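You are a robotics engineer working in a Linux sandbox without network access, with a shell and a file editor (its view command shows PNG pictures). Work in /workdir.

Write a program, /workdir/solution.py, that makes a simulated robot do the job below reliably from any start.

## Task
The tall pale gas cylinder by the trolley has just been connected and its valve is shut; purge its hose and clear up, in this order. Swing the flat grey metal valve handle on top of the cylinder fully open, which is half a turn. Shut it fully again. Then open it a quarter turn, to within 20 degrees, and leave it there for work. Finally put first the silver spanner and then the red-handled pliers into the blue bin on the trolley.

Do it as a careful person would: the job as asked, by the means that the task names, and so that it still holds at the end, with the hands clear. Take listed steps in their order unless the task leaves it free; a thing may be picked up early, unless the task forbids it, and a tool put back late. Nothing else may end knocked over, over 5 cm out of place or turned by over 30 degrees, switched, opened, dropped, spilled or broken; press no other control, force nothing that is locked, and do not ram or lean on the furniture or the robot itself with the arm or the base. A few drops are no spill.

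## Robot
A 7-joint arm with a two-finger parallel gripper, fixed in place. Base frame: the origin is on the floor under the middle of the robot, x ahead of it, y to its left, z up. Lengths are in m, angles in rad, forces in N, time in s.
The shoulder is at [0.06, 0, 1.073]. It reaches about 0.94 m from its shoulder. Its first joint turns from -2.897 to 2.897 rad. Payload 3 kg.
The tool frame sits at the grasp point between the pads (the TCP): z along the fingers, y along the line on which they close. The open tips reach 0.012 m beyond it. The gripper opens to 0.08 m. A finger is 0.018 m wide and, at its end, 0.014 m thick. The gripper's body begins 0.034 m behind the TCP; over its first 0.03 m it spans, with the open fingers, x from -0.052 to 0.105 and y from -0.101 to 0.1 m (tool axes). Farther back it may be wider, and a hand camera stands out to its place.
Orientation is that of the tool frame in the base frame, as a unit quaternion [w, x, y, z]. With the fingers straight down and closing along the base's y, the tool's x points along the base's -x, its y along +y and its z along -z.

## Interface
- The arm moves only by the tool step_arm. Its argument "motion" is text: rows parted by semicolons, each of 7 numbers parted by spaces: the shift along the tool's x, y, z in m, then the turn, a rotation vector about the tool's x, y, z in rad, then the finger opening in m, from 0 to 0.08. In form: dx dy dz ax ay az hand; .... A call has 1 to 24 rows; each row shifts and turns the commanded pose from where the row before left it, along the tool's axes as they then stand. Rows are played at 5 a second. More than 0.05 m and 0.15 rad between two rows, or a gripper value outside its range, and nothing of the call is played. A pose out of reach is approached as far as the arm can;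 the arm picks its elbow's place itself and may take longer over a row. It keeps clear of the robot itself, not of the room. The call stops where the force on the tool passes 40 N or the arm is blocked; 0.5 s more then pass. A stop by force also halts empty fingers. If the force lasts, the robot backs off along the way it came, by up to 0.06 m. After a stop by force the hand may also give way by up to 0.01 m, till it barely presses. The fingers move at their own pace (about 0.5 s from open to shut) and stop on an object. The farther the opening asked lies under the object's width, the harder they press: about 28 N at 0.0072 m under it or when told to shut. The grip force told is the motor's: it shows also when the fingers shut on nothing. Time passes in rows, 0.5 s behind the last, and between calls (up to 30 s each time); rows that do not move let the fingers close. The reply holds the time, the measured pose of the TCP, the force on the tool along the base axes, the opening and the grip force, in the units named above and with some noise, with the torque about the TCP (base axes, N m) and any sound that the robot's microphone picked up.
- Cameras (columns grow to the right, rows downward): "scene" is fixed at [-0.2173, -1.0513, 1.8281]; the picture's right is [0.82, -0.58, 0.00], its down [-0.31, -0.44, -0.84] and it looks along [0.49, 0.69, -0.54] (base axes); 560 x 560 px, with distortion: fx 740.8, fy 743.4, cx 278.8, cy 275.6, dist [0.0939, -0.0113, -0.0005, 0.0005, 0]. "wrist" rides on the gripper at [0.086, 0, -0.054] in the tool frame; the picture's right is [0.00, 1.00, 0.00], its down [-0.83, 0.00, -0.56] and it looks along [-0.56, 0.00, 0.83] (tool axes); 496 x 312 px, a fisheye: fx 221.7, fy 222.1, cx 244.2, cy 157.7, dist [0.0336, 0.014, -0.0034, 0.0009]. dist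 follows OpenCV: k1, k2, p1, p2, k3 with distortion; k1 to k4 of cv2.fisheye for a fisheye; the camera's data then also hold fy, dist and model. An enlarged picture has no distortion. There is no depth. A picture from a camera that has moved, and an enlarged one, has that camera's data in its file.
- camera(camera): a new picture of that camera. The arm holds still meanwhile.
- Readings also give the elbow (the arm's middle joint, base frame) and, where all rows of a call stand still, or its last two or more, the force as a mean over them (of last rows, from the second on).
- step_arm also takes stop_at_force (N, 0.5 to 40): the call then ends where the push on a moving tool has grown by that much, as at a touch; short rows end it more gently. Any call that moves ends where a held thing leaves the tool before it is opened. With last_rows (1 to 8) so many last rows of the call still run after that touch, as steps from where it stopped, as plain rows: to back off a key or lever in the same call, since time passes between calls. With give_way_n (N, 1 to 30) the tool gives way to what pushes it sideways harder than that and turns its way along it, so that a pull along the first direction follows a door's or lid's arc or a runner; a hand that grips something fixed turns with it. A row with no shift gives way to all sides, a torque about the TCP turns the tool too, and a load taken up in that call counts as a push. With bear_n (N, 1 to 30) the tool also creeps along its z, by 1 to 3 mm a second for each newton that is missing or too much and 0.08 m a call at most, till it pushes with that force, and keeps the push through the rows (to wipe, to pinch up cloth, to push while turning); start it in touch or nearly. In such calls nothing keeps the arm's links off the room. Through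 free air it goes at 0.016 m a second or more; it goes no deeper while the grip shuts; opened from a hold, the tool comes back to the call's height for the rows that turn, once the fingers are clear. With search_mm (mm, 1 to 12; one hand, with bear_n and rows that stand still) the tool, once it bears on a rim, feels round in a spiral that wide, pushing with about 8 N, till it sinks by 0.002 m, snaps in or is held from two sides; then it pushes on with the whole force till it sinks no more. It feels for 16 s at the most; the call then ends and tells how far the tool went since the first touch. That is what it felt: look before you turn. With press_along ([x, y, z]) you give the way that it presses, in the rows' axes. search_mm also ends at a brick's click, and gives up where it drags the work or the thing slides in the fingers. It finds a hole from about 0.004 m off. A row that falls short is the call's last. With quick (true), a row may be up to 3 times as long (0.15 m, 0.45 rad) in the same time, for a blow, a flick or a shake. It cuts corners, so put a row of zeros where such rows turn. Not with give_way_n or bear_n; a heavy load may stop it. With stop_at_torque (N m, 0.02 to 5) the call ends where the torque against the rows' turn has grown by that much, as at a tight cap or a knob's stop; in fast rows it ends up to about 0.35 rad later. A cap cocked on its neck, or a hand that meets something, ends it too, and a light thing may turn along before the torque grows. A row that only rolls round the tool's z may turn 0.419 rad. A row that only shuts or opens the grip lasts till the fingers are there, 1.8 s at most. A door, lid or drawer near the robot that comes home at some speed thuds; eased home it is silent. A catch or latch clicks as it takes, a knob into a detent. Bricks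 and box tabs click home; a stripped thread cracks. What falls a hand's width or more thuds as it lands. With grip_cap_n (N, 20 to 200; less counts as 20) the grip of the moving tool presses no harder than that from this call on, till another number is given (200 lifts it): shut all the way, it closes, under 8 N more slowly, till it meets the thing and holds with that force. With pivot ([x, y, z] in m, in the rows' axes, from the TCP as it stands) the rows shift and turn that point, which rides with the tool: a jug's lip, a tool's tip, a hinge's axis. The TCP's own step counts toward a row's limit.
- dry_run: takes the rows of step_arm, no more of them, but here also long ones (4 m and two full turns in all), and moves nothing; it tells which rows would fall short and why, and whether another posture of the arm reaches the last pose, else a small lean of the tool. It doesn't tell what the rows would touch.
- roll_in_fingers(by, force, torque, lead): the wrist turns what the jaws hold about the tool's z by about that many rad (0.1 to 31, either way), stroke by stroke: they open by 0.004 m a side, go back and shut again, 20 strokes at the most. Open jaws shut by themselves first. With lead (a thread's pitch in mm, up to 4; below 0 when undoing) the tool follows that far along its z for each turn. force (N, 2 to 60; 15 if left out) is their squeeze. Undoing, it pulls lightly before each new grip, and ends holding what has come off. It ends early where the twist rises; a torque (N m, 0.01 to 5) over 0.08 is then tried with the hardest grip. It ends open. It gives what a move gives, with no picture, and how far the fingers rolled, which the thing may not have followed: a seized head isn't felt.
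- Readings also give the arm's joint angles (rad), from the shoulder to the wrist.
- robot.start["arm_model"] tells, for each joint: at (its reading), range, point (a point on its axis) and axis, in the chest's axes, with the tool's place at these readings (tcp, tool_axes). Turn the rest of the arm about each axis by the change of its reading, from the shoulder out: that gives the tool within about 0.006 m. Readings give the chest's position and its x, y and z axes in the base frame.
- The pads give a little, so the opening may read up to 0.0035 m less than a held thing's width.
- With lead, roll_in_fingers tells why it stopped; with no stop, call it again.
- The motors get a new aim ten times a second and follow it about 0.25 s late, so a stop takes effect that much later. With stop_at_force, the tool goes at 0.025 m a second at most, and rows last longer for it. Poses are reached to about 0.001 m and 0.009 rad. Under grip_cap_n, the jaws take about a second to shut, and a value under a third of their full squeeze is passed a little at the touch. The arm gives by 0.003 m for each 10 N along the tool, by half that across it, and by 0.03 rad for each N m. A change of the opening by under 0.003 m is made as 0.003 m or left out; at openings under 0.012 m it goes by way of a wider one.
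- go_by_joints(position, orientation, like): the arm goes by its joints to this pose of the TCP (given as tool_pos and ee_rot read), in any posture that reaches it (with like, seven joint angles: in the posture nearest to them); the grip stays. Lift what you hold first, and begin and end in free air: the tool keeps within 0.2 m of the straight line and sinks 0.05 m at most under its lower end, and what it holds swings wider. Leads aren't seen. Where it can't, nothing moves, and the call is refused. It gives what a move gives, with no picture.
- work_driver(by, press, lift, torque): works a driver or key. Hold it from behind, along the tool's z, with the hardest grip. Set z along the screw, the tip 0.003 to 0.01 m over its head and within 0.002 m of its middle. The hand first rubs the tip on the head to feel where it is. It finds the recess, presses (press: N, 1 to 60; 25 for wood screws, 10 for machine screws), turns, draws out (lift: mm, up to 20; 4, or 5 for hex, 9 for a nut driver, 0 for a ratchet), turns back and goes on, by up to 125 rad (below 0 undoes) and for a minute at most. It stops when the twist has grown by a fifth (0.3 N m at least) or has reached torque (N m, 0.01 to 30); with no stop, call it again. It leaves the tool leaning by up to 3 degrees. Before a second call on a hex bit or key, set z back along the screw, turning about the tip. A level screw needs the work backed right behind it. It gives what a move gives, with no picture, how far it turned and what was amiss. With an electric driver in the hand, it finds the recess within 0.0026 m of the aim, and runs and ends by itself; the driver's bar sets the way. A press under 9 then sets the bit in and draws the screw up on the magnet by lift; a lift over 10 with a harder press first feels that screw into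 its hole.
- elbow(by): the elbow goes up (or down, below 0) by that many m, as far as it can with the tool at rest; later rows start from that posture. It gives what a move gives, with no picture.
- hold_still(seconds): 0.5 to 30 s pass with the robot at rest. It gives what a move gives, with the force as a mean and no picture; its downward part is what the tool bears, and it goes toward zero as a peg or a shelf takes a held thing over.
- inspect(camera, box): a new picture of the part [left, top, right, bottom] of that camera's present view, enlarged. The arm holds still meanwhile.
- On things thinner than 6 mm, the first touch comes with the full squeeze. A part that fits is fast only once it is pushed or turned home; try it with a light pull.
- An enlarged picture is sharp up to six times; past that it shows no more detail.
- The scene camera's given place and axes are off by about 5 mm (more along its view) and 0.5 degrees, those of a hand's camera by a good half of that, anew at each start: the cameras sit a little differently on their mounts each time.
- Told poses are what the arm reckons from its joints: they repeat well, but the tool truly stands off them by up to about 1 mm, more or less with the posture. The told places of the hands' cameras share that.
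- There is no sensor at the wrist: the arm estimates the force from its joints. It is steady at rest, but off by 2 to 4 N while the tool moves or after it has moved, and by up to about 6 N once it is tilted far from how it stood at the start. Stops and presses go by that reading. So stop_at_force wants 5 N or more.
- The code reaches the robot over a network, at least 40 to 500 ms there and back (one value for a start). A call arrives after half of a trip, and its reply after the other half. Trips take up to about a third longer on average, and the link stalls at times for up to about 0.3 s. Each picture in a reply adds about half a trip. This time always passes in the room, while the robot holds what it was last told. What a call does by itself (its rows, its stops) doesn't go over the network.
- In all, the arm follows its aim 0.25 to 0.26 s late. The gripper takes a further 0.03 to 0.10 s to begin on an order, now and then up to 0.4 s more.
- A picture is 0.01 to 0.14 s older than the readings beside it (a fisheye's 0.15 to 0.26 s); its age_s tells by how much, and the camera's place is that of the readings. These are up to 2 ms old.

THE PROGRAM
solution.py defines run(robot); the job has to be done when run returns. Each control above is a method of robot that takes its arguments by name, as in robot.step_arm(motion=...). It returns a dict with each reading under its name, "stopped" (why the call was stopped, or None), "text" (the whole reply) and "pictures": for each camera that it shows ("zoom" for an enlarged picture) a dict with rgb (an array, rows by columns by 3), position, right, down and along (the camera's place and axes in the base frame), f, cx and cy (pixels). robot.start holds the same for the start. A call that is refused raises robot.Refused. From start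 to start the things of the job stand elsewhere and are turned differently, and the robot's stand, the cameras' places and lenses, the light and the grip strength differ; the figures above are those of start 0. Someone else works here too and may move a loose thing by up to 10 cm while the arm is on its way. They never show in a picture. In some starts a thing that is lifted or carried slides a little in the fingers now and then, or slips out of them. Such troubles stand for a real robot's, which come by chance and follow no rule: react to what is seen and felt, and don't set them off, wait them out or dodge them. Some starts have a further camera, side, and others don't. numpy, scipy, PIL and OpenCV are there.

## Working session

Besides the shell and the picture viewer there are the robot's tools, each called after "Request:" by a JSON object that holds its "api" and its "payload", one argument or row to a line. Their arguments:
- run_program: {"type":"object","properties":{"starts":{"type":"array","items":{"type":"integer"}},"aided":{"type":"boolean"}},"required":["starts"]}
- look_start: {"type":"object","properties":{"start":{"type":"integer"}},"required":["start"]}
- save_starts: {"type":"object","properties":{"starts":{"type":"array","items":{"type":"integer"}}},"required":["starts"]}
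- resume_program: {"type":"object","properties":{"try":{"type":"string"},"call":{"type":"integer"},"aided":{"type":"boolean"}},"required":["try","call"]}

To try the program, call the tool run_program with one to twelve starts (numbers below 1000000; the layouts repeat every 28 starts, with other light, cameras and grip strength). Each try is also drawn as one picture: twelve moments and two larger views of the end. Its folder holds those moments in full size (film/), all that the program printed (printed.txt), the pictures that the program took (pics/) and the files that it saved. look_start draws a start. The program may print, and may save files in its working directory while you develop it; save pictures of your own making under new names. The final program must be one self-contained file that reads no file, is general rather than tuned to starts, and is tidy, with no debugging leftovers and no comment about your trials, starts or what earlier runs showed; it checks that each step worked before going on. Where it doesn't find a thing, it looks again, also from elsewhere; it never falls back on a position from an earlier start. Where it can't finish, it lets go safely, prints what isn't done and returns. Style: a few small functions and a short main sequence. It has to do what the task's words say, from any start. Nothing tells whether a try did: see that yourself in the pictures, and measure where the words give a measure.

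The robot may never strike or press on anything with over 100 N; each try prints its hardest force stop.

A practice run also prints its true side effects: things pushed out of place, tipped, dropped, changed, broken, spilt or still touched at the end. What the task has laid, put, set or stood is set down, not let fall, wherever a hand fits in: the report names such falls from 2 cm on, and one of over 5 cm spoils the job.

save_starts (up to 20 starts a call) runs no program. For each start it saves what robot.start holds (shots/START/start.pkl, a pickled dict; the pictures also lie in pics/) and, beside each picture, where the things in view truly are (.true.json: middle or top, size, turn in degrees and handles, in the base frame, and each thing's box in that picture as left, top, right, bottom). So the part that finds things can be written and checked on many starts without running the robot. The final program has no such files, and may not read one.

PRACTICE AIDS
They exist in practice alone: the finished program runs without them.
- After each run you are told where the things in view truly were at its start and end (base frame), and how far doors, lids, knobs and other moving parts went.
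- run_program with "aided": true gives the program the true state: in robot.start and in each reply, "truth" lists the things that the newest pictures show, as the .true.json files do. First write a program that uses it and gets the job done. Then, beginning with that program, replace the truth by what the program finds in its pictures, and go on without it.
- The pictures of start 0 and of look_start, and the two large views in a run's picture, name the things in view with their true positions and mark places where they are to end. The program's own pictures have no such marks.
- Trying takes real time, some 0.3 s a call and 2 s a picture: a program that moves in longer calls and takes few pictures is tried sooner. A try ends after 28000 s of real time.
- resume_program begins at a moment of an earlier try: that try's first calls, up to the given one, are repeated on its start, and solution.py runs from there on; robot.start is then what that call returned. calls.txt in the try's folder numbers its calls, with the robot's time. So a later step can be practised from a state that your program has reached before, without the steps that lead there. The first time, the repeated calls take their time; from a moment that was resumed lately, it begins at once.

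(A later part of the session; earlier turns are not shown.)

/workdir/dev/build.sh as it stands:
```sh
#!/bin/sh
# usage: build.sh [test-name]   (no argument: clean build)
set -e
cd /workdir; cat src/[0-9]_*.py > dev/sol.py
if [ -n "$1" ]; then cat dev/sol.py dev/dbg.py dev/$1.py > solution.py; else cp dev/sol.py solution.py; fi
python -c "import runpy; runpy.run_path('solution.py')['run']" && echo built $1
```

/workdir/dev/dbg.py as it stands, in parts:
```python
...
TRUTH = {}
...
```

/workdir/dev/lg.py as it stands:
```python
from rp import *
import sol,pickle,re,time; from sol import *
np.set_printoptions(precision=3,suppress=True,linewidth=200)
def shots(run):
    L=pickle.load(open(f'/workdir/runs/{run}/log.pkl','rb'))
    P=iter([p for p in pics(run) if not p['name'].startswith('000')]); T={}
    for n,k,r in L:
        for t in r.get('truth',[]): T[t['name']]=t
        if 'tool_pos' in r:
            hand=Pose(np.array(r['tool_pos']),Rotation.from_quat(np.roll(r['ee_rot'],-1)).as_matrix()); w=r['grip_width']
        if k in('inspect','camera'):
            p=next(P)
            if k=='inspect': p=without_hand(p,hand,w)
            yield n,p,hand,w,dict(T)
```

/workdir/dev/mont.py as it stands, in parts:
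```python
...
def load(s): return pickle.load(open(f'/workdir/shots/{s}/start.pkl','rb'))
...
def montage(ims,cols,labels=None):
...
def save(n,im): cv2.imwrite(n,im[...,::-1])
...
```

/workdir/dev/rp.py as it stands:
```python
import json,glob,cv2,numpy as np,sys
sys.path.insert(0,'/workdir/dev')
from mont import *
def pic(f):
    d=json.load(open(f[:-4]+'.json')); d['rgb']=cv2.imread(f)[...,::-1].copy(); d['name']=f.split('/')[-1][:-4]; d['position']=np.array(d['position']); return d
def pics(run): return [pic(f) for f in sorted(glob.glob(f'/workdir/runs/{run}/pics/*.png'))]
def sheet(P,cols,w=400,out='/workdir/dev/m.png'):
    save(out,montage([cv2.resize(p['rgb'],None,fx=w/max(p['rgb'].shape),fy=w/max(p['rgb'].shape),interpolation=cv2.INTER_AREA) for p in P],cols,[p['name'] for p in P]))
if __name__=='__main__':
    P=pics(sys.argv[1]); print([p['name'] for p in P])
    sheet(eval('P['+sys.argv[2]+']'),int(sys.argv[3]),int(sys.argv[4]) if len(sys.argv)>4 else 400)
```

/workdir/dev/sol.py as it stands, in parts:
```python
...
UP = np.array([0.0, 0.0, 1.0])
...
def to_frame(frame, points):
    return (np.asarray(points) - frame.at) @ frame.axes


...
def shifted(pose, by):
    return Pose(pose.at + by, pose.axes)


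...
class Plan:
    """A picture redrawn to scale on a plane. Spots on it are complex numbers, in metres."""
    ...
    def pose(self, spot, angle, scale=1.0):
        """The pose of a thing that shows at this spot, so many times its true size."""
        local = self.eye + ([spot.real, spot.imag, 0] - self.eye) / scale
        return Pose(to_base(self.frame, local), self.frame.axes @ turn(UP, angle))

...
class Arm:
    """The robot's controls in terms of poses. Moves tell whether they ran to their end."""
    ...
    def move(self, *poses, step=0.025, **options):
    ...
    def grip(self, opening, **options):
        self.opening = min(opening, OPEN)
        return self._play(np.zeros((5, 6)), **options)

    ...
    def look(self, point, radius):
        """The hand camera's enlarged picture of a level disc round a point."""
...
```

```bash
cd /workdir; for s in 4 10; do echo == $s; grep -v "^fit_spokes\|^stroke" runs/017_start$s/log.txt | cut -c1-170; grep "^stroke" runs/017_start$s/log.txt | cut -d' ' -f2- | tr '\n' ';'; done
```

```text
== 4
fit_bin #2 0.92 [0.186 0.568 0.911] y65 true [0.19, 0.572, 0.911] y64.0 t0 [0.849, 0.974]
fit_wheel 0.64 [0.904 0.261 1.386]
fit_wheel 0.64 [0.892 0.252 1.394]
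fit_wheel 0.54 [0.893 0.252 1.393]
stop! 69 stopped in row 3: the force on the tool passed its limit at 40 N (the  [0.8877, 0.2486, 1.3953] [1.2, 1.1, 1.2]
purge_hose ! #153
fit_bin #156 0.94 [0.193 0.57  0.911] y64 true [0.19, 0.572, 0.911] y64.0 t0 [0.849, 0.974]
find_clutter [array([0.393, 0.601, 0.883])]
fit_tool #156 spanner 0.57 [0.426 0.489 0.853] y-143 true [0.42, 0.49, 0.853] y-143.0 t1 [0.847, 0.858]
fit_tool #158 spanner 0.60 [0.425 0.489 0.853] y-143 true [0.42, 0.49, 0.853] y-143.0 t1 [0.847, 0.858]
fit_tool #158 pliers 0.63 [0.35  0.345 0.857] y179 true [0.349, 0.356, 0.857] y-180.0 t1 [0.847, 0.866]
fit_tool #160 pliers 0.70 [0.352 0.345 0.857] y-180 true [0.349, 0.356, 0.857] y-180.0 t1 [0.847, 0.866]
fit_tool #167 spanner 0.53 [0.423 0.491 0.853] y-142 true [0.42, 0.49, 0.853] y-143.0 t1 [0.847, 0.858]
fit_tool #170 spanner 0.48 [0.418 0.489 0.853] y-143 true [0.42, 0.49, 0.853] y-143.0 t1 [0.847, 0.858]
stop! 175 stopped in row 1: the force on the tool passed its limit at 40 N (the  [0.398, 0.4736, 0.8621] [1.7, 0.0, 0.0]
pick_up ! #175 spanner (0.024 -1 -10) False w0.0229
inhand #176 w0.0229 z0.862 tilt 1 rel [-0.026 -0.001  0.014] foot [0.847, 0.858]
fit_bin #181 0.94 [0.195 0.57  0.911] y63 true [0.19, 0.572, 0.911] y64.0 t0 [0.849, 0.974]
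find_clutter [array([0.394, 0.601, 0.883])]
fit_tool #181 spanner 0.57 [0.427 0.49  0.853] y-142 true [0.421, 0.49, 0.853] y-142.0 t1 [0.847, 0.858]
fit_tool #183 spanner 0.62 [0.424 0.489 0.853] y-143 true [0.421, 0.49, 0.853] y-142.0 t1 [0.847, 0.858]
fit_tool #183 pliers 0.63 [0.35  0.345 0.857] y179 true [0.349, 0.356, 0.857] y180.0 t1 [0.847, 0.866]
fit_tool #185 pliers 0.70 [0.352 0.346 0.857] y-180 true [0.349, 0.356, 0.857] y180.0 t1 [0.847, 0.866]
fit_tool #192 spanner 0.53 [0.424 0.491 0.853] y-142 true [0.421, 0.49, 0.853] y-142.0 t1 [0.847, 0.858]
fit_tool #195 spanner 0.45 [0.419 0.488 0.853] y-143 true [0.421, 0.49, 0.853] y-142.0 t1 [0.847, 0.858]
inhand #202 w0.0135 z1.038 tilt 1 rel [-0.025 -0.001  0.014] foot [1.023, 1.034]
pick_up ! #203 spanner (0.024 -1 -10) True w0.0135
inhand #210 w0.0135 z0.864 tilt 1 rel [-0.025 -0.001  0.014] foot [0.849, 0.859]
lay_down ! #211 [-0.048  0.42   0.864] y-90 w0.0135
inhand #212 w0.0135 z0.864 tilt 1 rel [-0.025 -0.001  0.014] foot [0.849, 0.859]
fit_bin #217 0.94 [0.194 0.57  0.911] y63 true [0.19, 0.572, 0.911] y64.0 t0 [0.849, 0.974]
find_clutter [array([0.393, 0.601, 0.883])]
fit_bin #219 0.96 [0.194 0.571 0.911] y63 true [0.19, 0.572, 0.911] y64.0 t0 [0.849, 0.974]
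shows_in_bin ! #219 False
fit_tool #219 spanner 0.59 [-0.044  0.443  0.853] y-90 true [-0.047, 0.447, 0.853] y-89.0 t1 [0.847, 0.858]
fit_tool #221 spanner 0.74 [-0.045  0.444  0.853] y-90 true [-0.047, 0.447, 0.853] y-89.0 t1 [0.847, 0.858]
fit_tool #221 pliers 0.63 [0.35  0.345 0.857] y179 true [0.349, 0.356, 0.857] y180.0 t1 [0.847, 0.866]
fit_tool #223 pliers 0.70 [0.352 0.346 0.857] y-180 true [0.349, 0.356, 0.857] y180.0 t1 [0.847, 0.866]
fit_tool #230 spanner 0.62 [-0.051  0.445  0.853] y-90 true [-0.047, 0.447, 0.853] y-89.0 t1 [0.847, 0.858]
fit_tool #233 spanner 0.63 [-0.05   0.442  0.853] y-89 true [-0.047, 0.447, 0.853] y-89.0 t1 [0.847, 0.858]
stop 236 stopped in row 2: the force on the tool changed by as much as was aske [-0.051, 0.4937, 0.8626] [0.0, 1.0, 1.8]
inhand #240 w0.0117 z1.039 tilt 1 rel [-0.044  0.001  0.021] foot [1.022, 1.033]
pick_up ! #241 spanner (-0.052 1 12) True w0.0117
fit_bin #246 0.82 [0.128 0.552 0.911] y-26 true [0.19, 0.572, 0.911] y64.0 t0 [0.849, 0.974]
lower_into_bin ! #246 (-1, -0.058) False z1.120 w0.0117
inhand #247 w0.0117 z1.120 tilt 45 rel [-0.043  0.001  0.021] foot [1.016, 1.144]
fit_bin #254 0.94 [0.191 0.576 0.911] y64 true [0.19, 0.572, 0.911] y64.0 t0 [0.849, 0.974]
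lower_into_bin ! #254 (-1, -0.058) False z1.121 w0.0117
inhand #255 w0.0117 z1.121 tilt 45 rel [-0.044  0.     0.021] foot [1.016, 1.145]
fit_bin #262 0.81 [0.128 0.552 0.911] y-26 true [0.19, 0.572, 0.911] y64.0 t0 [0.849, 0.974]
lower_into_bin ! #262 (-1, -0.058) False z1.121 w0.0117
inhand #263 w0.0117 z1.121 tilt 45 rel [-0.043  0.     0.021] foot [1.016, 1.145]
fit_bin #270 0.94 [0.191 0.576 0.911] y64 true [0.19, 0.572, 0.911] y64.0 t0 [0.849, 0.974]
lower_into_bin ! #270 (-1, -0.058) False z1.121 w0.0117
inhand #271 w0.0117 z1.121 tilt 45 rel [-0.043  0.     0.021] foot [1.016, 1.144]
fit_bin #278 0.81 [0.128 0.552 0.911] y154 true [0.19, 0.572, 0.911] y64.0 t0 [0.849, 0.974]
lower_into_bin ! #278 (-1, -0.058) False z1.121 w0.0117
inhand #279 w0.0117 z1.121 tilt 45 rel [-0.042  0.001  0.021] foot [1.015, 1.144]
fit_bin #286 0.58 [0.19  0.568 0.911] y63 true [0.19, 0.572, 0.911] y64.0 t0 [0.849, 0.974]
fit_bin #289 0.80 [0.191 0.568 0.911] y-117 true [0.19, 0.572, 0.911] y64.0 t0 [0.849, 0.974]
lower_into_bin ! #289 (-1, -0.058) False z1.032 w0.0117
inhand #290 w0.0117 z1.032 tilt 45 rel [-0.043  0.001  0.021] foot [0.926, 1.056]
Not done: putting the spanner away, putting the pliers away (there is no room for the spanner in the bin).
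stop 294 stopped in row 9: the force on the tool changed by as much as was aske [0.1058, 0.6267, 0.9698] [-0.3, 0.6, -0.7]
inhand #295 w0.0117 z0.970 tilt 51 rel [-0.042  0.001  0.025] foot [0.855, 0.997]
#24 29 29.1 29.1;#30 29 28.9 58.0;#36 29 29.3 87.2;#42 29 27.8 115.0;#48 29 28.3 143.3;#54 15 16.2 159.5;#60 14 14.0 173.5;#66 8 6.3 179.9;#72 6 -0.7 179.2;#78 -29 -29.2 150.0;#84 -29 -28.0 122.0;#90 -29 -28.8 93.2;#96 -29 -29.5 63.7;#102 -29 -27.6 36.1;#108 -15 -14.4 21.7;#114 -16 -14.9 6.8;#120 -9 -6.9 -0.0;#126 -6 0.0 -0.0;#132 23 23.9 23.8;#138 22 21.1 45.0;#144 23 21.8 66.8;#150 23 23.0 89.8;== 10
fit_bin #2 0.92 [0.385 0.471 0.911] y-50 true [0.385, 0.477, 0.911] y-50.0 t0 [0.849, 0.974]
fit_wheel 0.60 [ 0.64  -0.496  1.387]
fit_wheel 0.66 [ 0.635 -0.494  1.385]
fit_wheel 0.65 [ 0.634 -0.494  1.386]
stop! 146 stopped in row 1: the force on the tool passed its limit at 40 N (the  [0.6366, -0.4939, 1.3854] [-0.5, 0.9, 2.2]
purge_hose ! #201
fit_bin #204 0.93 [0.386 0.472 0.911] y-50 true [0.385, 0.477, 0.911] y-50.0 t0 [0.849, 0.974]
find_clutter [array([0.635, 0.226, 0.883])]
fit_tool #204 spanner 0.47 [ 0.489 -0.005  0.853] y-46 true [0.491, -0.004, 0.853] y-45.0 t1 [0.847, 0.858]
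fit_tool #206 spanner 0.50 [ 0.492 -0.005  0.853] y-46 true [0.491, -0.004, 0.853] y-45.0 t1 [0.847, 0.858]
fit_tool #206 pliers 0.68 [0.437 0.142 0.857] y48 true [0.441, 0.139, 0.857] y49.0 t1 [0.847, 0.866]
fit_tool #208 pliers 0.66 [0.437 0.143 0.857] y49 true [0.441, 0.139, 0.857] y49.0 t1 [0.847, 0.866]
fit_tool #215 spanner 0.56 [ 0.489 -0.004  0.853] y-46 true [0.491, -0.004, 0.853] y-45.0 t1 [0.847, 0.858]
fit_tool #218 spanner 0.51 [ 0.492 -0.007  0.853] y-45 true [0.491, -0.004, 0.853] y-45.0 t1 [0.847, 0.858]
stop 221 stopped in row 3: the force on the tool changed by as much as was aske [0.4554, 0.0292, 0.8631] [0.1, 0.2, 0.2]
inhand #225 w0.0117 z1.038 tilt 1 rel [-0.046  0.001  0.021] foot [1.021, 1.032]
pick_up ! #226 spanner (-0.052 1 12) True w0.0117
fit_bin #231 0.81 [0.387 0.532 0.911] y40 true [0.385, 0.477, 0.911] y-50.0 t0 [0.849, 0.974]
lower_into_bin ! #231 (-1, -0.058) False z1.121 w0.0117
inhand #232 w0.0117 z1.121 tilt 45 rel [-0.046  0.001  0.022] foot [1.014, 1.143]
fit_bin #239 0.62 [0.386 0.476 0.911] y130 true [0.385, 0.477, 0.911] y-50.0 t0 [0.849, 0.974]
lower_into_bin ! #239 (-1, -0.058) False z1.121 w0.0117
inhand #240 w0.0117 z1.121 tilt 45 rel [-0.046  0.001  0.022] foot [1.014, 1.143]
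fit_bin #247 0.66 [0.4   0.49  0.911] y129 true [0.385, 0.477, 0.911] y-50.0 t0 [0.849, 0.974]
fit_bin #250 0.79 [0.422 0.457 0.911] y40 true [0.385, 0.477, 0.911] y-50.0 t0 [0.849, 0.974]
lower_into_bin ! #250 (-1, -0.058) False z1.030 w0.0117
inhand #251 w0.0117 z1.030 tilt 45 rel [-0.046  0.     0.022] foot [0.924, 1.052]
fit_bin #258 0.93 [0.389 0.476 0.911] y-51 true [0.385, 0.477, 0.911] y-50.0 t0 [0.849, 0.974]
lower_into_bin ! #258 (-1, -0.058) False z1.121 w0.0117
inhand #259 w0.0117 z1.121 tilt 45 rel [-0.046  0.     0.021] foot [1.014, 1.142]
fit_bin #266 0.79 [0.387 0.533 0.911] y40 true [0.385, 0.477, 0.911] y-50.0 t0 [0.849, 0.974]
lower_into_bin ! #266 (-1, -0.058) False z1.121 w0.0117
inhand #267 w0.0117 z1.121 tilt 45 rel [-0.046  0.001  0.022] foot [1.014, 1.143]
fit_bin #274 0.62 [0.387 0.477 0.911] y130 true [0.385, 0.477, 0.911] y-50.0 t0 [0.849, 0.974]
lower_into_bin ! #274 (-1, -0.058) False z1.121 w0.0117
inhand #275 w0.0117 z1.121 tilt 45 rel [-0.046  0.001  0.021] foot [1.014, 1.142]
Not done: putting the spanner away, putting the pliers away (there is no room for the spanner in the bin).
stop 279 stopped in row 12: the force on the tool changed by as much as was ask [0.464, 0.5216, 0.9583] [-1.0, 2.3, -2.2]
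inhand #280 w0.0117 z0.958 tilt 45 rel [-0.046  0.001  0.021] foot [0.852, 0.98]
#24 29 26.4 26.4;#30 30 25.4 51.7;#36 24 12.5 64.2;#42 27 21.6 85.8;#48 29 24.3 110.1;#54 21 12.5 122.6;#60 26 17.1 139.7;#66 17 8.7 148.4;#72 26 22.9 171.3;#78 11 7.0 178.3;#84 6 1.4 179.6;#90 -29 -31.1 148.5;#96 -29 -18.0 130.6;#102 -25 -18.2 112.4;#108 -27 -20.7 91.7;#114 -29 -22.3 69.4;#120 -21 -13.9 55.5;#126 -25 -20.0 35.5;#132 -29 -19.8 15.7;#138 -10 -4.9 10.8;#144 -5 -2.9 8.0;#150 -10 -8.5 -0.5;#156 -6 0.2 -0.3;#162 23 21.6 21.3;#168 23 16.5 37.8;#174 26 17.1 54.9;#180 18 12.8 67.7;#186 22 15.6 83.3;#192 7 -2.4 80.9;#198 9 7.2 88.1;
```

```bash
cd /workdir/dev; cat > b4.py <<'E'
from lg import *
ims=[];lab=[]
for run,ns in (('017_start4',(246,286,289)),('017_start10',(231,247,250))):
    for n,p,hand,w,T in shots(run):
        if n in ns:
            plan=Plan(p,T['parts bin']['centre'],.24,.0015); im=plan.rgb.astype(np.uint8); ims.append(im); lab+=[n,'']
            m=im.copy(); m[plan.blue]=(0,0,255); m[~plan.seen]=0; ims.append(m)
            print(np.median(plan.tint[plan.seen & (np.abs(plan.tint) < 0.25)]),np.percentile(plan.tint[plan.seen&(abs(plan.spots)<.06)],[5,25,50,75]))
save('m.png',montage(ims,4,lab))
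E
python b4.py; cd ..; for s in 3 6; do echo == $s; grep -v "^fit_spokes\|^stroke\|^find_cl" runs/017_start$s/log.txt | cut -c1-130 | grep -v "fit_tool"; grep "^stroke" runs/017_start$s/log.txt | cut -d' ' -f3- | tr '\n' ';'; done
```

```text
-0.14144687 [-0.247 -0.184  0.415  0.453]
-0.15508932 [-0.248 -0.219 -0.168 -0.126]
-0.16046621 [-0.029  0.047  0.185  0.264]
-0.109482944 [-0.213  0.369  0.486  0.505]
-0.121099375 [-0.212  0.39   0.426  0.44 ]
-0.12792327 [0.412 0.438 0.459 0.525]
== 3
fit_bin #2 0.94 [0.079 0.691 0.911] y63 true [0.083, 0.692, 0.911] y62.0 t0 [0.849, 0.974]
fit_wheel 0.58 [0.792 0.1   1.388]
fit_wheel 0.67 [0.79  0.099 1.394]
fit_wheel 0.64 [0.789 0.099 1.396]
purge_hose ! #141
fit_bin #144 0.95 [0.078 0.693 0.911] y62 true [0.083, 0.692, 0.911] y62.0 t0 [0.849, 0.974]
inhand #165 w0.0122 z1.039 tilt 1 rel [ 0.014 -0.001  0.008] foot [1.025, 1.036]
pick_up ! #166 spanner (0.000 -1 0) True w0.0122
stop! 172 stopped in row 11: the held thing left the tool; the commanded pose is [-0.1046, 0.4684, 0.8746] [0.6, 0.0, 1.5]
inhand #173 w0.0000 z0.875 tilt 1 rel [ 0.013 -0.     0.022] foot [0.847, 0.858]
lay_down ! #174 [-0.105  0.468  0.875] y-135 w0.0000
inhand #175 w0.0000 z0.875 tilt 1 rel [0.013 0.    0.022] foot [0.847, 0.858]
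fit_bin #180 0.95 [0.078 0.694 0.911] y62 true [0.083, 0.692, 0.911] y62.0 t0 [0.849, 0.974]
fit_bin #182 0.96 [0.078 0.693 0.911] y62 true [0.083, 0.692, 0.911] y62.0 t0 [0.849, 0.974]
shows_in_bin ! #182 False
pick_up ! #196 spanner (-0.052 1 20) False w0.0340
fit_bin #200 0.95 [0.078 0.693 0.911] y62 true [0.083, 0.692, 0.911] y62.0 t0 [0.849, 0.974]
fit_bin #202 0.96 [0.078 0.692 0.911] y62 true [0.083, 0.692, 0.911] y62.0 t0 [0.849, 0.974]
shows_in_bin ! #202 False
inhand #223 w0.0117 z1.039 tilt 1 rel [-0.042 -0.     0.018] foot [1.024, 1.036]
pick_up ! #224 spanner (-0.052 1 12) True w0.0117
fit_bin #229 0.81 [0.021 0.668 0.911] y-27 true [0.083, 0.692, 0.911] y62.0 t0 [0.849, 0.974]
lower_into_bin ! #229 (-1, -0.058) False z1.121 w0.0117
inhand #230 w0.0117 z1.121 tilt 45 rel [-0.041  0.002  0.019] foot [1.018, 1.147]
fit_bin #237 0.96 [0.08  0.694 0.911] y63 true [0.083, 0.692, 0.911] y62.0 t0 [0.849, 0.974]
lower_into_bin ! #237 (-1, -0.058) False z1.121 w0.0117
inhand #238 w0.0117 z1.121 tilt 47 rel [-0.043 -0.     0.022] foot [1.013, 1.146]
fit_bin #245 0.81 [0.079 0.686 0.911] y62 true [0.083, 0.692, 0.911] y62.0 t0 [0.849, 0.974]
fit_bin #248 0.93 [0.077 0.687 0.911] y62 true [0.083, 0.692, 0.911] y62.0 t0 [0.849, 0.974]
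lower_into_bin ! #251 (-1, -0.058) True z0.962 w0.0117
inhand #252 w0.0117 z0.962 tilt 47 rel [-0.042  0.001  0.022] foot [0.855, 0.988]
fit_bin #257 0.92 [0.078 0.693 0.911] y63 true [0.083, 0.692, 0.911] y62.0 t0 [0.849, 0.974]
fit_bin #259 0.94 [0.078 0.693 0.911] y62 true [0.083, 0.692, 0.911] y62.0 t0 [0.849, 0.974]
shows_in_bin ! #259 True
fit_bin #262 0.92 [0.077 0.694 0.911] y62 true [0.083, 0.692, 0.911] y62.0 t0 [0.849, 0.974]
stop 277 stopped in row 3: the force on the tool changed by as much as was aske [0.068, 0.3568, 0.8631] [3.0, 0.4, 1.1]
inhand #281 w0.0264 z1.039 tilt 37 rel [-0.027  0.007  0.039] foot [0.952, 1.07]
pick_up ! #282 pliers (0.054 -1 -20) True w0.0264
inhand #289 w0.0233 z0.865 tilt 8 rel [-0.05   0.009  0.017] foot [0.847, 0.885]
lay_down ! #290 [-0.142  0.507  0.864] y135 w0.0233
inhand #291 w0.0233 z0.864 tilt 7 rel [-0.05   0.009  0.016] foot [0.847, 0.885]
fit_bin #296 0.92 [0.079 0.694 0.911] y63 true [0.083, 0.692, 0.911] y62.0 t0 [0.849, 0.974]
fit_bin #298 0.93 [0.078 0.692 0.911] y62 true [0.083, 0.692, 0.911] y62.0 t0 [0.849, 0.974]
shows_in_bin ! #298 False
inhand #317 w0.0544 z1.038 tilt 5 rel [-0.044 -0.01   0.02 ] foot [1.013, 1.043]
pick_up ! #318 pliers (-0.053 1 12) True w0.0544
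fit_bin #323 0.89 [0.082 0.685 0.911] y62 true [0.083, 0.692, 0.911] y62.0 t0 [0.849, 0.974]
fit_bin #326 0.87 [0.083 0.684 0.911] y62 true [0.083, 0.692, 0.911] y62.0 t0 [0.849, 0.974]
lower_into_bin ! #329 (-1, 0.033) True z0.962 w0.0544
inhand #330 w0.0544 z0.962 tilt 50 rel [-0.042 -0.007  0.021] foot [0.851, 0.993]
fit_bin #335 0.90 [0.078 0.693 0.911] y62 true [0.083, 0.692, 0.911] y62.0 t0 [0.849, 0.974]
fit_bin #337 0.93 [0.077 0.694 0.911] y63 true [0.083, 0.692, 0.911] y62.0 t0 [0.849, 0.974]
shows_in_bin ! #337 True
29 28.2 28.2;29 29.3 57.5;29 28.8 86.3;29 28.9 115.2;29 28.9 144.1;30 29.1 173.3;9 5.8 179.1;6 0.0 179.1;-29 -28.7 150.4;-29 -28.6 121.8;-29 -28.1 93.7;-29 -28.7 65.0;-29 -29.3 35.7;-30 -29.0 6.7;-9 -7.6 -0.9;-6 0.0 -0.9;23 22.2 21.3;23 22.5 43.8;23 22.5 66.3;24 22.8 89.1;== 6
fit_bin #2 0.98 [ 0.472 -0.016  0.911] y-133 true [0.474, -0.014, 0.911] y-133.0 t0 [0.849, 0.974]
fit_wheel 0.64 [ 0.15  -0.848  1.394]
fit_wheel 0.61 [ 0.149 -0.851  1.391]
fit_wheel 0.60 [ 0.15  -0.85   1.391]
stop 18 stopped in row 6: the force on the tool changed by as much as was aske [0.1486, -0.8441, 1.3937] [-3.4, 2.2, 0.5]
purge_hose ! #147
fit_bin #150 0.98 [ 0.473 -0.015  0.911] y-133 true [0.474, -0.014, 0.911] y-133.0 t0 [0.849, 0.974]
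inhand #171 w0.0123 z1.038 tilt 1 rel [-0.049  0.001  0.02 ] foot [1.022, 1.033]
pick_up ! #172 spanner (-0.052 1 12) True w0.0123
fit_bin #177 0.80 [ 0.474 -0.015  0.911] y-133 true [0.474, -0.014, 0.911] y-133.0 t0 [0.849, 0.974]
fit_bin #180 0.92 [ 0.474 -0.015  0.911] y-133 true [0.474, -0.014, 0.911] y-133.0 t0 [0.849, 0.974]
lower_into_bin ! #183 (-1, -0.058) True z0.961 w0.0121
inhand #184 w0.0121 z0.961 tilt 46 rel [-0.048  0.001  0.021] foot [0.851, 0.982]
fit_bin #189 0.98 [ 0.473 -0.015  0.911] y-133 true [0.474, -0.014, 0.911] y-133.0 t0 [0.849, 0.974]
fit_bin #191 0.97 [ 0.473 -0.015  0.911] y-133 true [0.474, -0.014, 0.911] y-133.0 t0 [0.849, 0.974]
shows_in_bin ! #191 True
fit_bin #194 0.98 [ 0.473 -0.014  0.911] y-133 true [0.474, -0.014, 0.911] y-133.0 t0 [0.849, 0.974]
stop 209 stopped in row 3: the force on the tool changed by as much as was aske [0.3533, -0.3908, 0.8615] [-0.2, 1.3, 1.4]
stop! 212 stopped in row 9: the held thing left the tool; the commanded pose is  [0.3525, -0.3908, 0.9852] [-1.4, -0.7, -0.5]
! 212 {'heard': 'thud'}
inhand #213 w0.0000 z0.985 tilt 1 rel [-0.001  0.009  0.128] foot [0.847, 0.866]
pick_up ! #214 pliers (0.000 -1 0) False w0.0000
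inhand #215 w0.0000 z0.985 tilt 1 rel [-0.001  0.009  0.128] foot [0.847, 0.866]
fit_bin #220 0.98 [ 0.473 -0.015  0.911] y-133 true [0.474, -0.014, 0.911] y-133.0 t0 [0.849, 0.974]
stop 235 stopped in row 2: the force on the tool changed by as much as was aske [0.3538, -0.3922, 0.8613] [0.0, 1.6, 3.8]
inhand #239 w0.0485 z1.038 tilt 1 rel [-0.001  0.008  0.005] foot [1.023, 1.042]
pick_up ! #240 pliers (0.000 -1 0) True w0.0485
inhand #247 w0.0485 z0.863 tilt 1 rel [-0.001  0.007  0.006] foot [0.847, 0.866]
lay_down ! #248 [ 0.396 -0.319  0.863] y45 w0.0485
inhand #249 w0.0485 z0.863 tilt 1 rel [-0.001  0.007  0.006] foot [0.847, 0.867]
fit_bin #254 0.98 [ 0.473 -0.014  0.911] y-133 true [0.474, -0.014, 0.911] y-133.0 t0 [0.849, 0.974]
fit_bin #256 0.97 [ 0.473 -0.015  0.911] y-133 true [0.474, -0.014, 0.911] y-133.0 t0 [0.849, 0.974]
shows_in_bin ! #256 False
stop 271 stopped in row 2: the force on the tool changed by as much as was aske [0.359, -0.3569, 0.8627] [0.2, 0.4, 2.2]
stop! 274 stopped in row 12: the held thing left the tool; the commanded pose is [0.3582, -0.357, 1.0392] [-0.5, -0.9, -0.1]
inhand #275 w0.0000 z1.039 tilt 1 rel [-0.006 -0.01   0.188] foot [0.847, 0.866]
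pick_up ! #276 pliers (-0.053 1 12) False w0.0000
inhand #277 w0.0000 z1.039 tilt 1 rel [-0.006 -0.01   0.188] foot [0.847, 0.866]
fit_bin #282 0.98 [ 0.473 -0.014  0.911] y-133 true [0.474, -0.014, 0.911] y-133.0 t0 [0.849, 0.974]
fit_bin #284 0.98 [ 0.473 -0.015  0.911] y-133 true [0.474, -0.014, 0.911] y-133.0 t0 [0.849, 0.974]
shows_in_bin ! #284 False
stop 299 stopped in row 2: the force on the tool changed by as much as was aske [0.354, -0.3684, 0.8629] [0.1, 0.8, 0.6]
inhand #303 w0.0541 z1.039 tilt 1 rel [-0.054 -0.008  0.019] foot [1.023, 1.041]
pick_up ! #304 pliers (-0.053 1 12) True w0.0541
fit_bin #309 0.91 [ 0.474 -0.016  0.911] y-134 true [0.474, -0.014, 0.911] y-133.0 t0 [0.849, 0.974]
fit_bin #312 0.94 [ 0.475 -0.014  0.911] y-133 true [0.474, -0.014, 0.911] y-133.0 t0 [0.849, 0.974]
lower_into_bin ! #315 (-1, 0.033) True z0.962 w0.0540
inhand #316 w0.0540 z0.962 tilt 43 rel [-0.054 -0.007  0.019] foot [0.852, 0.982]
fit_bin #321 0.98 [ 0.473 -0.015  0.911] y-133 true [0.474, -0.014, 0.911] y-133.0 t0 [0.849, 0.974]
fit_bin #323 0.97 [ 0.473 -0.014  0.911] y-133 true [0.474, -0.014, 0.911] y-133.0 t0 [0.849, 0.974]
shows_in_bin ! #323 True
29 29.0 29.0;29 28.0 57.0;29 28.8 85.7;29 28.9 114.6;30 29.3 143.9;15 14.9 158.8;15 15.8 174.6;7 6.1 180.7;6 -0.5 180.2;-29 -29.0 151.2;-29 -29.4 121.8;-29 -27.3 94.4;-29 -30.1 64.3;-29 -29.9 34.5;-28 -27.5 6.9;-9 -6.2 0.7;-6 -0.5 0.2;30 30.2 30.4;30 29.4 59.8;15 14.1 73.9;16 16.1 90.0;
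```

View /workdir/dev/m.png

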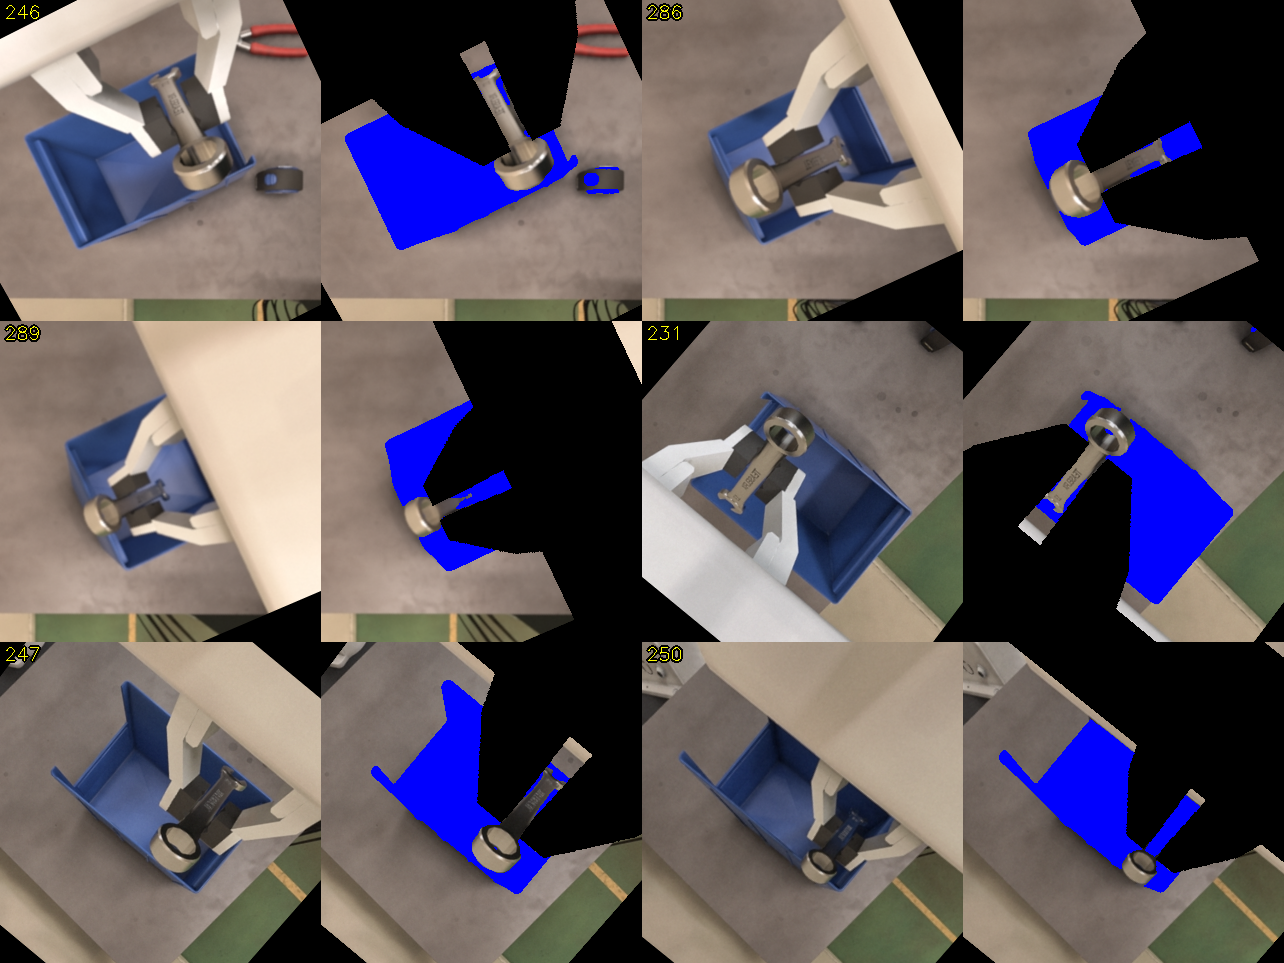

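```bash
cd /workdir; sed -n 158,168p runs/015_start6/calls.txt; echo; sed -n 165,173p runs/017_start6/calls.txt; echo; sed -n 270,279p runs/017_start6/calls.txt; ls runs/015_start6/film; cd dev; python - <<'E'
import pickle
for s in (3,4,6,10):
    L=pickle.load(open(f'/workdir/runs/017_start{s}/log.pkl','rb'))
    print(s,max(r.get('grasp_force',0) for n,k,r in L))
L=pickle.load(open(f'/workdir/runs/017_start4/log.pkl','rb'))
for n,k,r in L[170:176]+L[66:70]: print(n,k,r.get('tool_pos'),r.get('wrist_force'),r.get('wrist_torque'),r.get('grip_width'),r.get('stopped'))
L=pickle.load(open(f'/workdir/runs/017_start6/log.pkl','rb'))
for n,k,r in L[164:184]: print(n,k,r.get('tool_pos'),r.get('wrist_force'),r.get('wrist_torque'),r.get('grip_width'),r.get('stopped'))
E
cat > /workdir/solution.py <<'E'
def run(robot):
    s=robot.start; print({k:v for k,v in s.items() if k not in('pictures','text','arm_model')}, 'arm_model' in s, list(s.get('pictures',{})))
    r=robot.camera(camera='wrist'); print([ (t['name'],t['centre'],t['tilt']) for t in r['truth']])
    r=robot.step_arm(motion=';'.join(['0 0 0 0 0 0 0']*5)); print(r['grip_width'],r['stopped'])
    r=robot.camera(camera='wrist'); print([ (t['name'],t['centre'],t['tilt']) for t in r['truth']])
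E
```

```text
158 251.4 s inspect
159 253.7 s step_arm
160 259.1 s step_arm
161 260.5 s step_arm
162 261.2 s step_arm
163 263.0 s step_arm
164 266.2 s step_arm
165 267.8 s step_arm
166 269.6 s step_arm
167 270.4 s step_arm
168 273.9 s go_by_joints

165 267.3 s step_arm
166 272.6 s step_arm
167 273.6 s step_arm
168 274.4 s step_arm
169 276.2 s step_arm
170 279.2 s step_arm
171 279.3 s camera
172 280.9 s step_arm
173 282.3 s go_by_joints

270 481.2 s step_arm
271 482.4 s step_arm
272 483.2 s step_arm
273 485.0 s step_arm
274 488.2 s step_arm
275 488.3 s camera
276 489.9 s step_arm
277 490.0 s camera
278 491.8 s step_arm
279 492.6 s step_arm
00_0s.png
01_23s.png
02_48s.png
03_68s.png
04_92s.png
05_117s.png
06_140s.png
07_175s.png
08_219s.png
09_285s.png
10_362s.png
11_436s.png
3 41.7
4 39.8
6 43.6
10 29.7
171 step_arm [0.3986, 0.475, 0.8986] [0.6, 2.5, 1.6] [-0.42, -0.02, 0.05] 0.0351 None
172 step_arm [0.3977, 0.4738, 0.864] [-0.2, 0.6, 2.2] [-0.01, 0.09, 0.11] 0.0351 None
173 step_arm [0.3976, 0.474, 0.8621] [-0.5, -0.6, 5.4] [-0.2, 0.01, 0.14] 0.0351 None
174 step_arm [0.3976, 0.474, 0.8621] [0.0, -0.1, 3.7] [-0.15, 0.01, 0.15] 0.0351 None
175 step_arm [0.398, 0.4736, 0.8621] [1.7, 0.0, 0.0] [-0.09, 0.09, -0.08] 0.0229 stopped in row 1: the force on the tool passed its limit at 40 N (the readings are from after the stop); the commanded pose is now the measured one
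176 camera None None None None None
67 step_arm [0.8864, 0.2493, 1.3954] [1.3, 0.3, 1.3] [-0.16, 0.28, -0.14] 0.0801 None
68 step_arm [0.8868, 0.2482, 1.3951] [1.1, -2.2, 0.4] [-0.26, 0.3, -0.23] 0.0715 None
69 step_arm [0.8877, 0.2486, 1.3953] [1.2, 1.1, 1.2] [-0.11, 0.02, -0.47] 0.0718 stopped in row 3: the force on the tool passed its limit at 40 N (the readings are from after the stop); the commanded pose is now the measured one
70 step_arm [0.8877, 0.2486, 1.3953] [0.7, 0.9, 1.2] [-0.21, 0.17, -0.27] 0.0801 None
165 step_arm [0.452, -0.3957, 0.8982] [0.6, -0.1, 0.0] [0.0, -0.16, 0.12] 0.0337 None
166 step_arm [0.4515, -0.3959, 0.8639] [-0.2, 1.2, 1.4] [-0.01, -0.11, 0.12] 0.0337 None
167 step_arm [0.4516, -0.3961, 0.8629] [-1.3, 3.0, 5.9] [-0.02, -0.11, -0.12] 0.0339 None
168 step_arm [0.4515, -0.3961, 0.8629] [-0.7, 1.9, 1.7] [-0.04, -0.19, -0.1] 0.0337 None
169 step_arm [0.4514, -0.3961, 0.863] [-0.7, 2.2, 2.3] [-0.09, -0.24, -0.05] 0.0123 None
170 step_arm [0.4512, -0.3955, 1.038] [0.8, -0.6, -1.7] [0.24, 0.0, -0.07] 0.0123 None
171 camera None None None None None
172 step_arm [0.4512, -0.3957, 1.0378] [0.8, -0.6, -1.5] [0.23, 0.01, -0.07] 0.0123 None
173 go_by_joints [0.52, -0.149, 1.1195] [-1.8, 1.1, -0.9] [0.03, -0.37, 0.05] 0.0123 None
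174 go_by_joints [0.5204, -0.1498, 1.1189] [-0.8, 0.1, -0.7] [0.21, -0.13, 0.05] 0.0123 None
175 go_by_joints [0.3947, -0.0126, 1.1209] [-0.4, -1.1, -1.1] [0.37, -0.17, -0.08] 0.0121 None
176 hold_still [0.3949, -0.0127, 1.1208] [-0.4, -1.2, -0.8] [0.4, -0.23, -0.12] 0.0121 None
177 inspect None None None None None
178 step_arm [0.3965, -0.0141, 1.0316] [0.8, 0.8, 0.1] [0.15, -0.1, 0.05] 0.0121 None
179 hold_still [0.3965, -0.0141, 1.0313] [0.7, 0.9, 0.1] [0.13, -0.11, 0.06] 0.0121 None
180 inspect None None None None None
181 step_arm [0.4052, -0.0052, 0.9978] [-1.4, -0.2, -0.9] [0.19, -0.3, 0.12] 0.0121 None
182 step_arm [0.4141, 0.0045, 0.9644] [-1.0, 0.7, -0.4] [0.08, -0.13, -0.05] 0.0121 None
183 step_arm [0.4153, 0.0056, 0.9607] [-1.0, 0.2, 1.1] [0.18, -0.25, -0.04] 0.0121 None
184 camera None None None None None
```

Request:
{"api": "resume_program", "payload": {
  "try": "015_start6",
  "call": 164,
  "aided": true
}}

```text
start 6: the program crashed; ended at 266 s after 1 calls; force stops 1, the hardest at 40 N; side effects: spanner was dropped, not set down; spanner was let fall 13 cm into its place; picture: runs/018_start6/film.png
truly, at the start (base frame, m): gas cylinder valve middle [0.15, -0.844, 1.391], turned to 0.0 degrees (shut 0.0, open 180.0); spanner middle [0.475, -0.349, 0.853], turned 63.0 degrees; parts bin middle [0.474, -0.014, 0.911], turned -133.0 degrees; pliers middle [0.36, -0.39, 0.857], turned 99.0 degrees
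truly, at the end (base frame, m): gas cylinder valve middle [0.15, -0.844, 1.391], turned to 88.9 degrees (shut 0.0, open 180.0); spanner middle [0.409, -0.518, 0.851], turned 39.0 degrees; parts bin middle [0.474, -0.014, 0.911], turned -133.0 degrees; pliers middle [0.36, -0.39, 0.857], turned 99.0 degrees; tape measure middle [0.601, -0.364, 0.882], turned 90.0 degrees
truly, parts that move: gas cylinder valve turns from 0 (shut) to 180 (open) degrees: 0 at the start, 0 to 180 on the way, 88.9 at the end
{'stopped': 'stopped in row 12: the held thing left the tool; the commanded pose is now the measured one', 't': 266.2, 'tool_pos': [0.4517, -0.3961, 1.0395], 'ee_rot': [0.088, -0.514, 0.852, 0.053], 'wrist_force': [0.5, -1.7, 0.1], 'wrist_torque': [0.21, -0.06, 0.06], 'grip_width': 0.0, 'grasp_force': 32.8, 'joint angles': [-0.831, 0.098, -0.016, 2.019, 0.218, 1.108, -2.039], 'elbow': [0.1348, -0.0841, 1.379], "joints allow a turn about the tool's z of": [4.014, -1.571], 'chest position': [-0.0003, 0.0, 1.073], 'chest axes': [[1.0, 0.0, 0.0], [0.0, 1.0, 0.0], [0.0, 0.0, 1.0]], 'stops so far': '1, the hardest at 40 N', 'stopped in row 12': 'the held thing left the tool; the commanded pose is now the measured one', 'truth': [{'name': 'gas cylinder valve', 'centre': [0.15, -0.844, 1.391], 'handles': [[0.15, -0.844, 1.392]], 'moves': 'turns', 'axis': [0.0, 0.0, 1.0], 'pivot': [0.15, -0.844, 1.39], 'now': 88.9, 'shut_open': [0.0, 180.0]}, {'name': 'spanner', 'centre': [0.409, -0.518, 0.851], 'size': [0.174, 0.03, 0.009], 'yaw': 38.0, 'tilt': 180, 'foot_top_z': [0.846, 0.856], 'handles': [[0.409, -0.517, 0.851]]}, {'name': 'parts bin', 'centre': [0.474, -0.014, 0.911], 'size': [0.15, 0.235, 0.125], 'yaw': -133.0, 'tilt': 0, 'foot_top_z': [0.849, 0.974], 'handles': [[0.39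, 0.064, 0.914]]}, {'name': 'pliers', 'centre': [0.36, -0.39, 0.857], 'size': [0.173, 0.04, 0.016], 'yaw': 99.0, 'tilt': 1, 'foot_top_z': [0.847, 0.866], 'handles': [[0.359, -0.431, 0.856]]}, {'name': 'tape measure', 'centre': [0.601, -0.364, 0.882], 'size': [0.072, 0.032, 0.067], 'yaw': 90.0, 'tilt': 1, 'foot_top_z': [0.849, 0.916]}]} True []
Traceback (most recent call last):
  File "solution.py", line 3, in run
    r=robot.camera(camera='wrist'); print([ (t['name'],t['centre'],t['tilt']) for t in r['truth']])
                                                                   ~^^^^^^^^
KeyError: 'tilt'
```

```bash
cat > /workdir/solution.py <<'E'
def run(robot):
    print(robot.start['stopped'])
E
```

```text
(no output)
```

Request:
{"api": "resume_program", "payload": {
  "try": "017_start6",
  "call": 214,
  "aided": true
}}

```text
start 6: the program ran to its end; ended at 358 s after 0 calls; force stops 0; side effects: none; picture: runs/019_start6/film.png
truly, at the start (base frame, m): gas cylinder valve middle [0.15, -0.844, 1.391], turned to 0.0 degrees (shut 0.0, open 180.0); spanner middle [0.475, -0.349, 0.853], turned 63.0 degrees; parts bin middle [0.474, -0.014, 0.911], turned -133.0 degrees; pliers middle [0.36, -0.39, 0.857], turned 99.0 degrees
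truly, at the end (base frame, m): gas cylinder valve middle [0.15, -0.844, 1.391], turned to 89.2 degrees (shut 0.0, open 180.0); spanner middle [0.431, 0.024, 0.909], turned 48.0 degrees; parts bin middle [0.474, -0.014, 0.911], turned -133.0 degrees; pliers middle [0.361, -0.392, 0.857], turned 99.0 degrees; tape measure middle [0.601, -0.364, 0.882], turned 90.0 degrees
truly, parts that move: gas cylinder valve turns from 0 (shut) to 180 (open) degrees: 0 at the start, 0 to 180 on the way, 89.2 at the end
None
```

Request:
{"api": "resume_program", "payload": {
  "try": "017_start6",
  "call": 276,
  "aided": true
}}

```text
start 6: the program ran to its end; ended at 486 s after 0 calls; force stops 0; side effects: none; picture: runs/020_start6/film.png
truly, at the start (base frame, m): gas cylinder valve middle [0.15, -0.844, 1.391], turned to 0.0 degrees (shut 0.0, open 180.0); spanner middle [0.475, -0.349, 0.853], turned 63.0 degrees; parts bin middle [0.474, -0.014, 0.911], turned -133.0 degrees; pliers middle [0.36, -0.39, 0.857], turned 99.0 degrees
truly, at the end (base frame, m): gas cylinder valve middle [0.15, -0.844, 1.391], turned to 89.2 degrees (shut 0.0, open 180.0); spanner middle [0.431, 0.024, 0.909], turned 48.0 degrees; parts bin middle [0.474, -0.014, 0.911], turned -133.0 degrees; pliers middle [0.358, -0.394, 0.857], turned 102.0 degrees; tape measure middle [0.601, -0.364, 0.882], turned 90.0 degrees
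truly, parts that move: gas cylinder valve turns from 0 (shut) to 180 (open) degrees: 0 at the start, 0 to 89.2 on the way, 89.2 at the end
None
```

```bash
cd /workdir/dev; cat > t5.py <<'E'
def resumed(robot):
    robot.start['pictures'] = robot.camera(camera='wrist')['pictures']
    arm = Arm(robot); arm.opening = 0.0 if robot.start['grasp_force'] > 5 else arm.width
    return arm
def state(arm, label, name='spanner'):
    arm.robot.camera(camera='wrist'); t = TRUTH[name]
    print('!', label, 'w%.4f z%.4f tilt %s rel %s f%s' % (arm.width, arm.pose.at[2], t['tilt'], to_frame(arm.pose, t['centre']), SPY.log[-2][2].get('grasp_force')), '\n')
@debug
def run(robot):
    arm = resumed(robot); state(arm, 'start'); arm.look(arm.pose.at, .035)
    for i in range(6):
        arm.move(shifted(arm.pose, .03*UP), step=.015); state(arm, 'up')
        if i == 0: arm.look(arm.pose.at, .035)
    robot.hold_still(seconds=10); arm.grip(0.0); state(arm, 'held')
E
./build.sh t5
```

```text
built t5
```

Request:
{"api": "resume_program", "payload": {
  "try": "015_start6",
  "call": 163,
  "aided": true
}}

```text
start 6: the program ran to its end; ended at 286 s after 22 calls; force stops 1, the hardest at 40 N; side effects: spanner was dropped, not set down; spanner was let fall 14 cm into its place; picture: runs/021_start6/film.png
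truly, at the start (base frame, m): gas cylinder valve middle [0.15, -0.844, 1.391], turned to 0.0 degrees (shut 0.0, open 180.0); spanner middle [0.475, -0.349, 0.853], turned 63.0 degrees; parts bin middle [0.474, -0.014, 0.911], turned -133.0 degrees; pliers middle [0.36, -0.39, 0.857], turned 99.0 degrees
truly, at the end (base frame, m): gas cylinder valve middle [0.15, -0.844, 1.391], turned to 88.9 degrees (shut 0.0, open 180.0); spanner middle [0.402, -0.418, 0.853], turned 86.0 degrees; parts bin middle [0.474, -0.014, 0.911], turned -133.0 degrees; pliers middle [0.36, -0.39, 0.857], turned 99.0 degrees; tape measure middle [0.601, -0.364, 0.882], turned 90.0 degrees
truly, parts that move: gas cylinder valve turns from 0 (shut) to 180 (open) degrees: 0 at the start, 0 to 180 on the way, 88.9 at the end
! start w0.0122 z0.8638 tilt 1 rel [-0.049  0.001  0.021] fNone ; ! up w0.0122 z0.8946 tilt 1 rel [-0.049  0.001  0.022] f43.0 ; ! up w0.0122 z0.9240 tilt 1 rel [-0.049  0.     0.021] f42.8 ; ! up w0.0122 z0.9544 tilt 1 rel [-0.049  0.001  0.022] f43.1 ; ! up w0.0122 z0.9843 tilt 1 rel [-0.049  0.001  0.022] f42.7 ; ! up w0.0122 z1.0140 tilt 1 rel [-0.049  0.001  0.022] f42.9 ; stop! 17 stopped in row 3: the held thing left the tool; the commanded pose is  [0.4512, -0.3964, 1.0443] [-0.2, 0.5, 0.5]; ! up w0.0000 z1.0443 tilt 1 rel [0.08  0.033 0.179] f33.1 ; ! held w0.0000 z1.0443 tilt 1 rel [0.081 0.033 0.178] f32.9
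```

```bash
cd /workdir/dev; python - <<'E'
s=open('t5.py').read()
s=s[:s.index('@debug')]+'''@debug
def run(robot):
    arm = resumed(robot)
    arm.move(shifted(arm.pose, .15*UP), step=.015); state(arm, 'up')
    for i in range(12):
        arm.move(shifted(arm.pose, .003*UP), step=.015); state(arm, 'up')
        if arm.width < .002: break
'''
open('t5.py','w').write(s)
E
./build.sh t5; python rp.py 021_start6 : 4 400
```

```text
built t5
['198_wrist', '199_wrist', '202_zoom', '204_wrist', '206_zoom', '208_wrist', '210_wrist', '212_wrist', '214_wrist', '216_wrist', '219_wrist', '221_wrist']
```

Request:
{"api": "resume_program", "payload": {
  "try": "015_start6",
  "call": 163,
  "aided": true
}}

```text
start 6: the program ran to its end; ended at 277 s after 27 calls; force stops 0; side effects: spanner is still touched; picture: runs/022_start6/film.png
truly, at the start (base frame, m): gas cylinder valve middle [0.15, -0.844, 1.391], turned to 0.0 degrees (shut 0.0, open 180.0); spanner middle [0.475, -0.349, 0.853], turned 63.0 degrees; parts bin middle [0.474, -0.014, 0.911], turned -133.0 degrees; pliers middle [0.36, -0.39, 0.857], turned 99.0 degrees
truly, at the end (base frame, m): gas cylinder valve middle [0.15, -0.844, 1.391], turned to 88.9 degrees (shut 0.0, open 180.0); spanner middle [0.476, -0.349, 1.038], turned 63.0 degrees; parts bin middle [0.474, -0.014, 0.911], turned -133.0 degrees; pliers middle [0.36, -0.39, 0.857], turned 99.0 degrees; tape measure middle [0.601, -0.364, 0.882], turned 90.0 degrees
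truly, parts that move: gas cylinder valve turns from 0 (shut) to 180 (open) degrees: 0 at the start, 0 to 88.9 on the way, 88.9 at the end
! up w0.0122 z1.0135 tilt 1 rel [-0.049  0.001  0.022] f43.4 ; ! up w0.0122 z1.0164 tilt 1 rel [-0.049  0.002  0.022] f43.0 ; ! up w0.0122 z1.0199 tilt 1 rel [-0.049  0.001  0.021] f42.7 ; ! up w0.0122 z1.0228 tilt 1 rel [-0.049  0.001  0.022] f42.9 ; ! up w0.0122 z1.0254 tilt 1 rel [-0.049  0.002  0.022] f43.1 ; ! up w0.0122 z1.0285 tilt 1 rel [-0.049  0.001  0.022] f43.1 ; ! up w0.0122 z1.0314 tilt 1 rel [-0.049  0.001  0.022] f43.3 ; ! up w0.0122 z1.0342 tilt 1 rel [-0.049  0.001  0.022] f42.9 ; ! up w0.0122 z1.0373 tilt 1 rel [-0.049  0.001  0.022] f42.9 ; ! up w0.0121 z1.0403 tilt 1 rel [-0.049  0.002  0.022] f43.5 ; ! up w0.0121 z1.0434 tilt 1 rel [-0.049  0.001  0.022] f43.2 ; ! up w0.0121 z1.0461 tilt 1 rel [-0.049  0.001  0.022] f43.4 ; ! up w0.0121 z1.0491 tilt 1 rel [-0.049  0.002  0.022] f43.1
```

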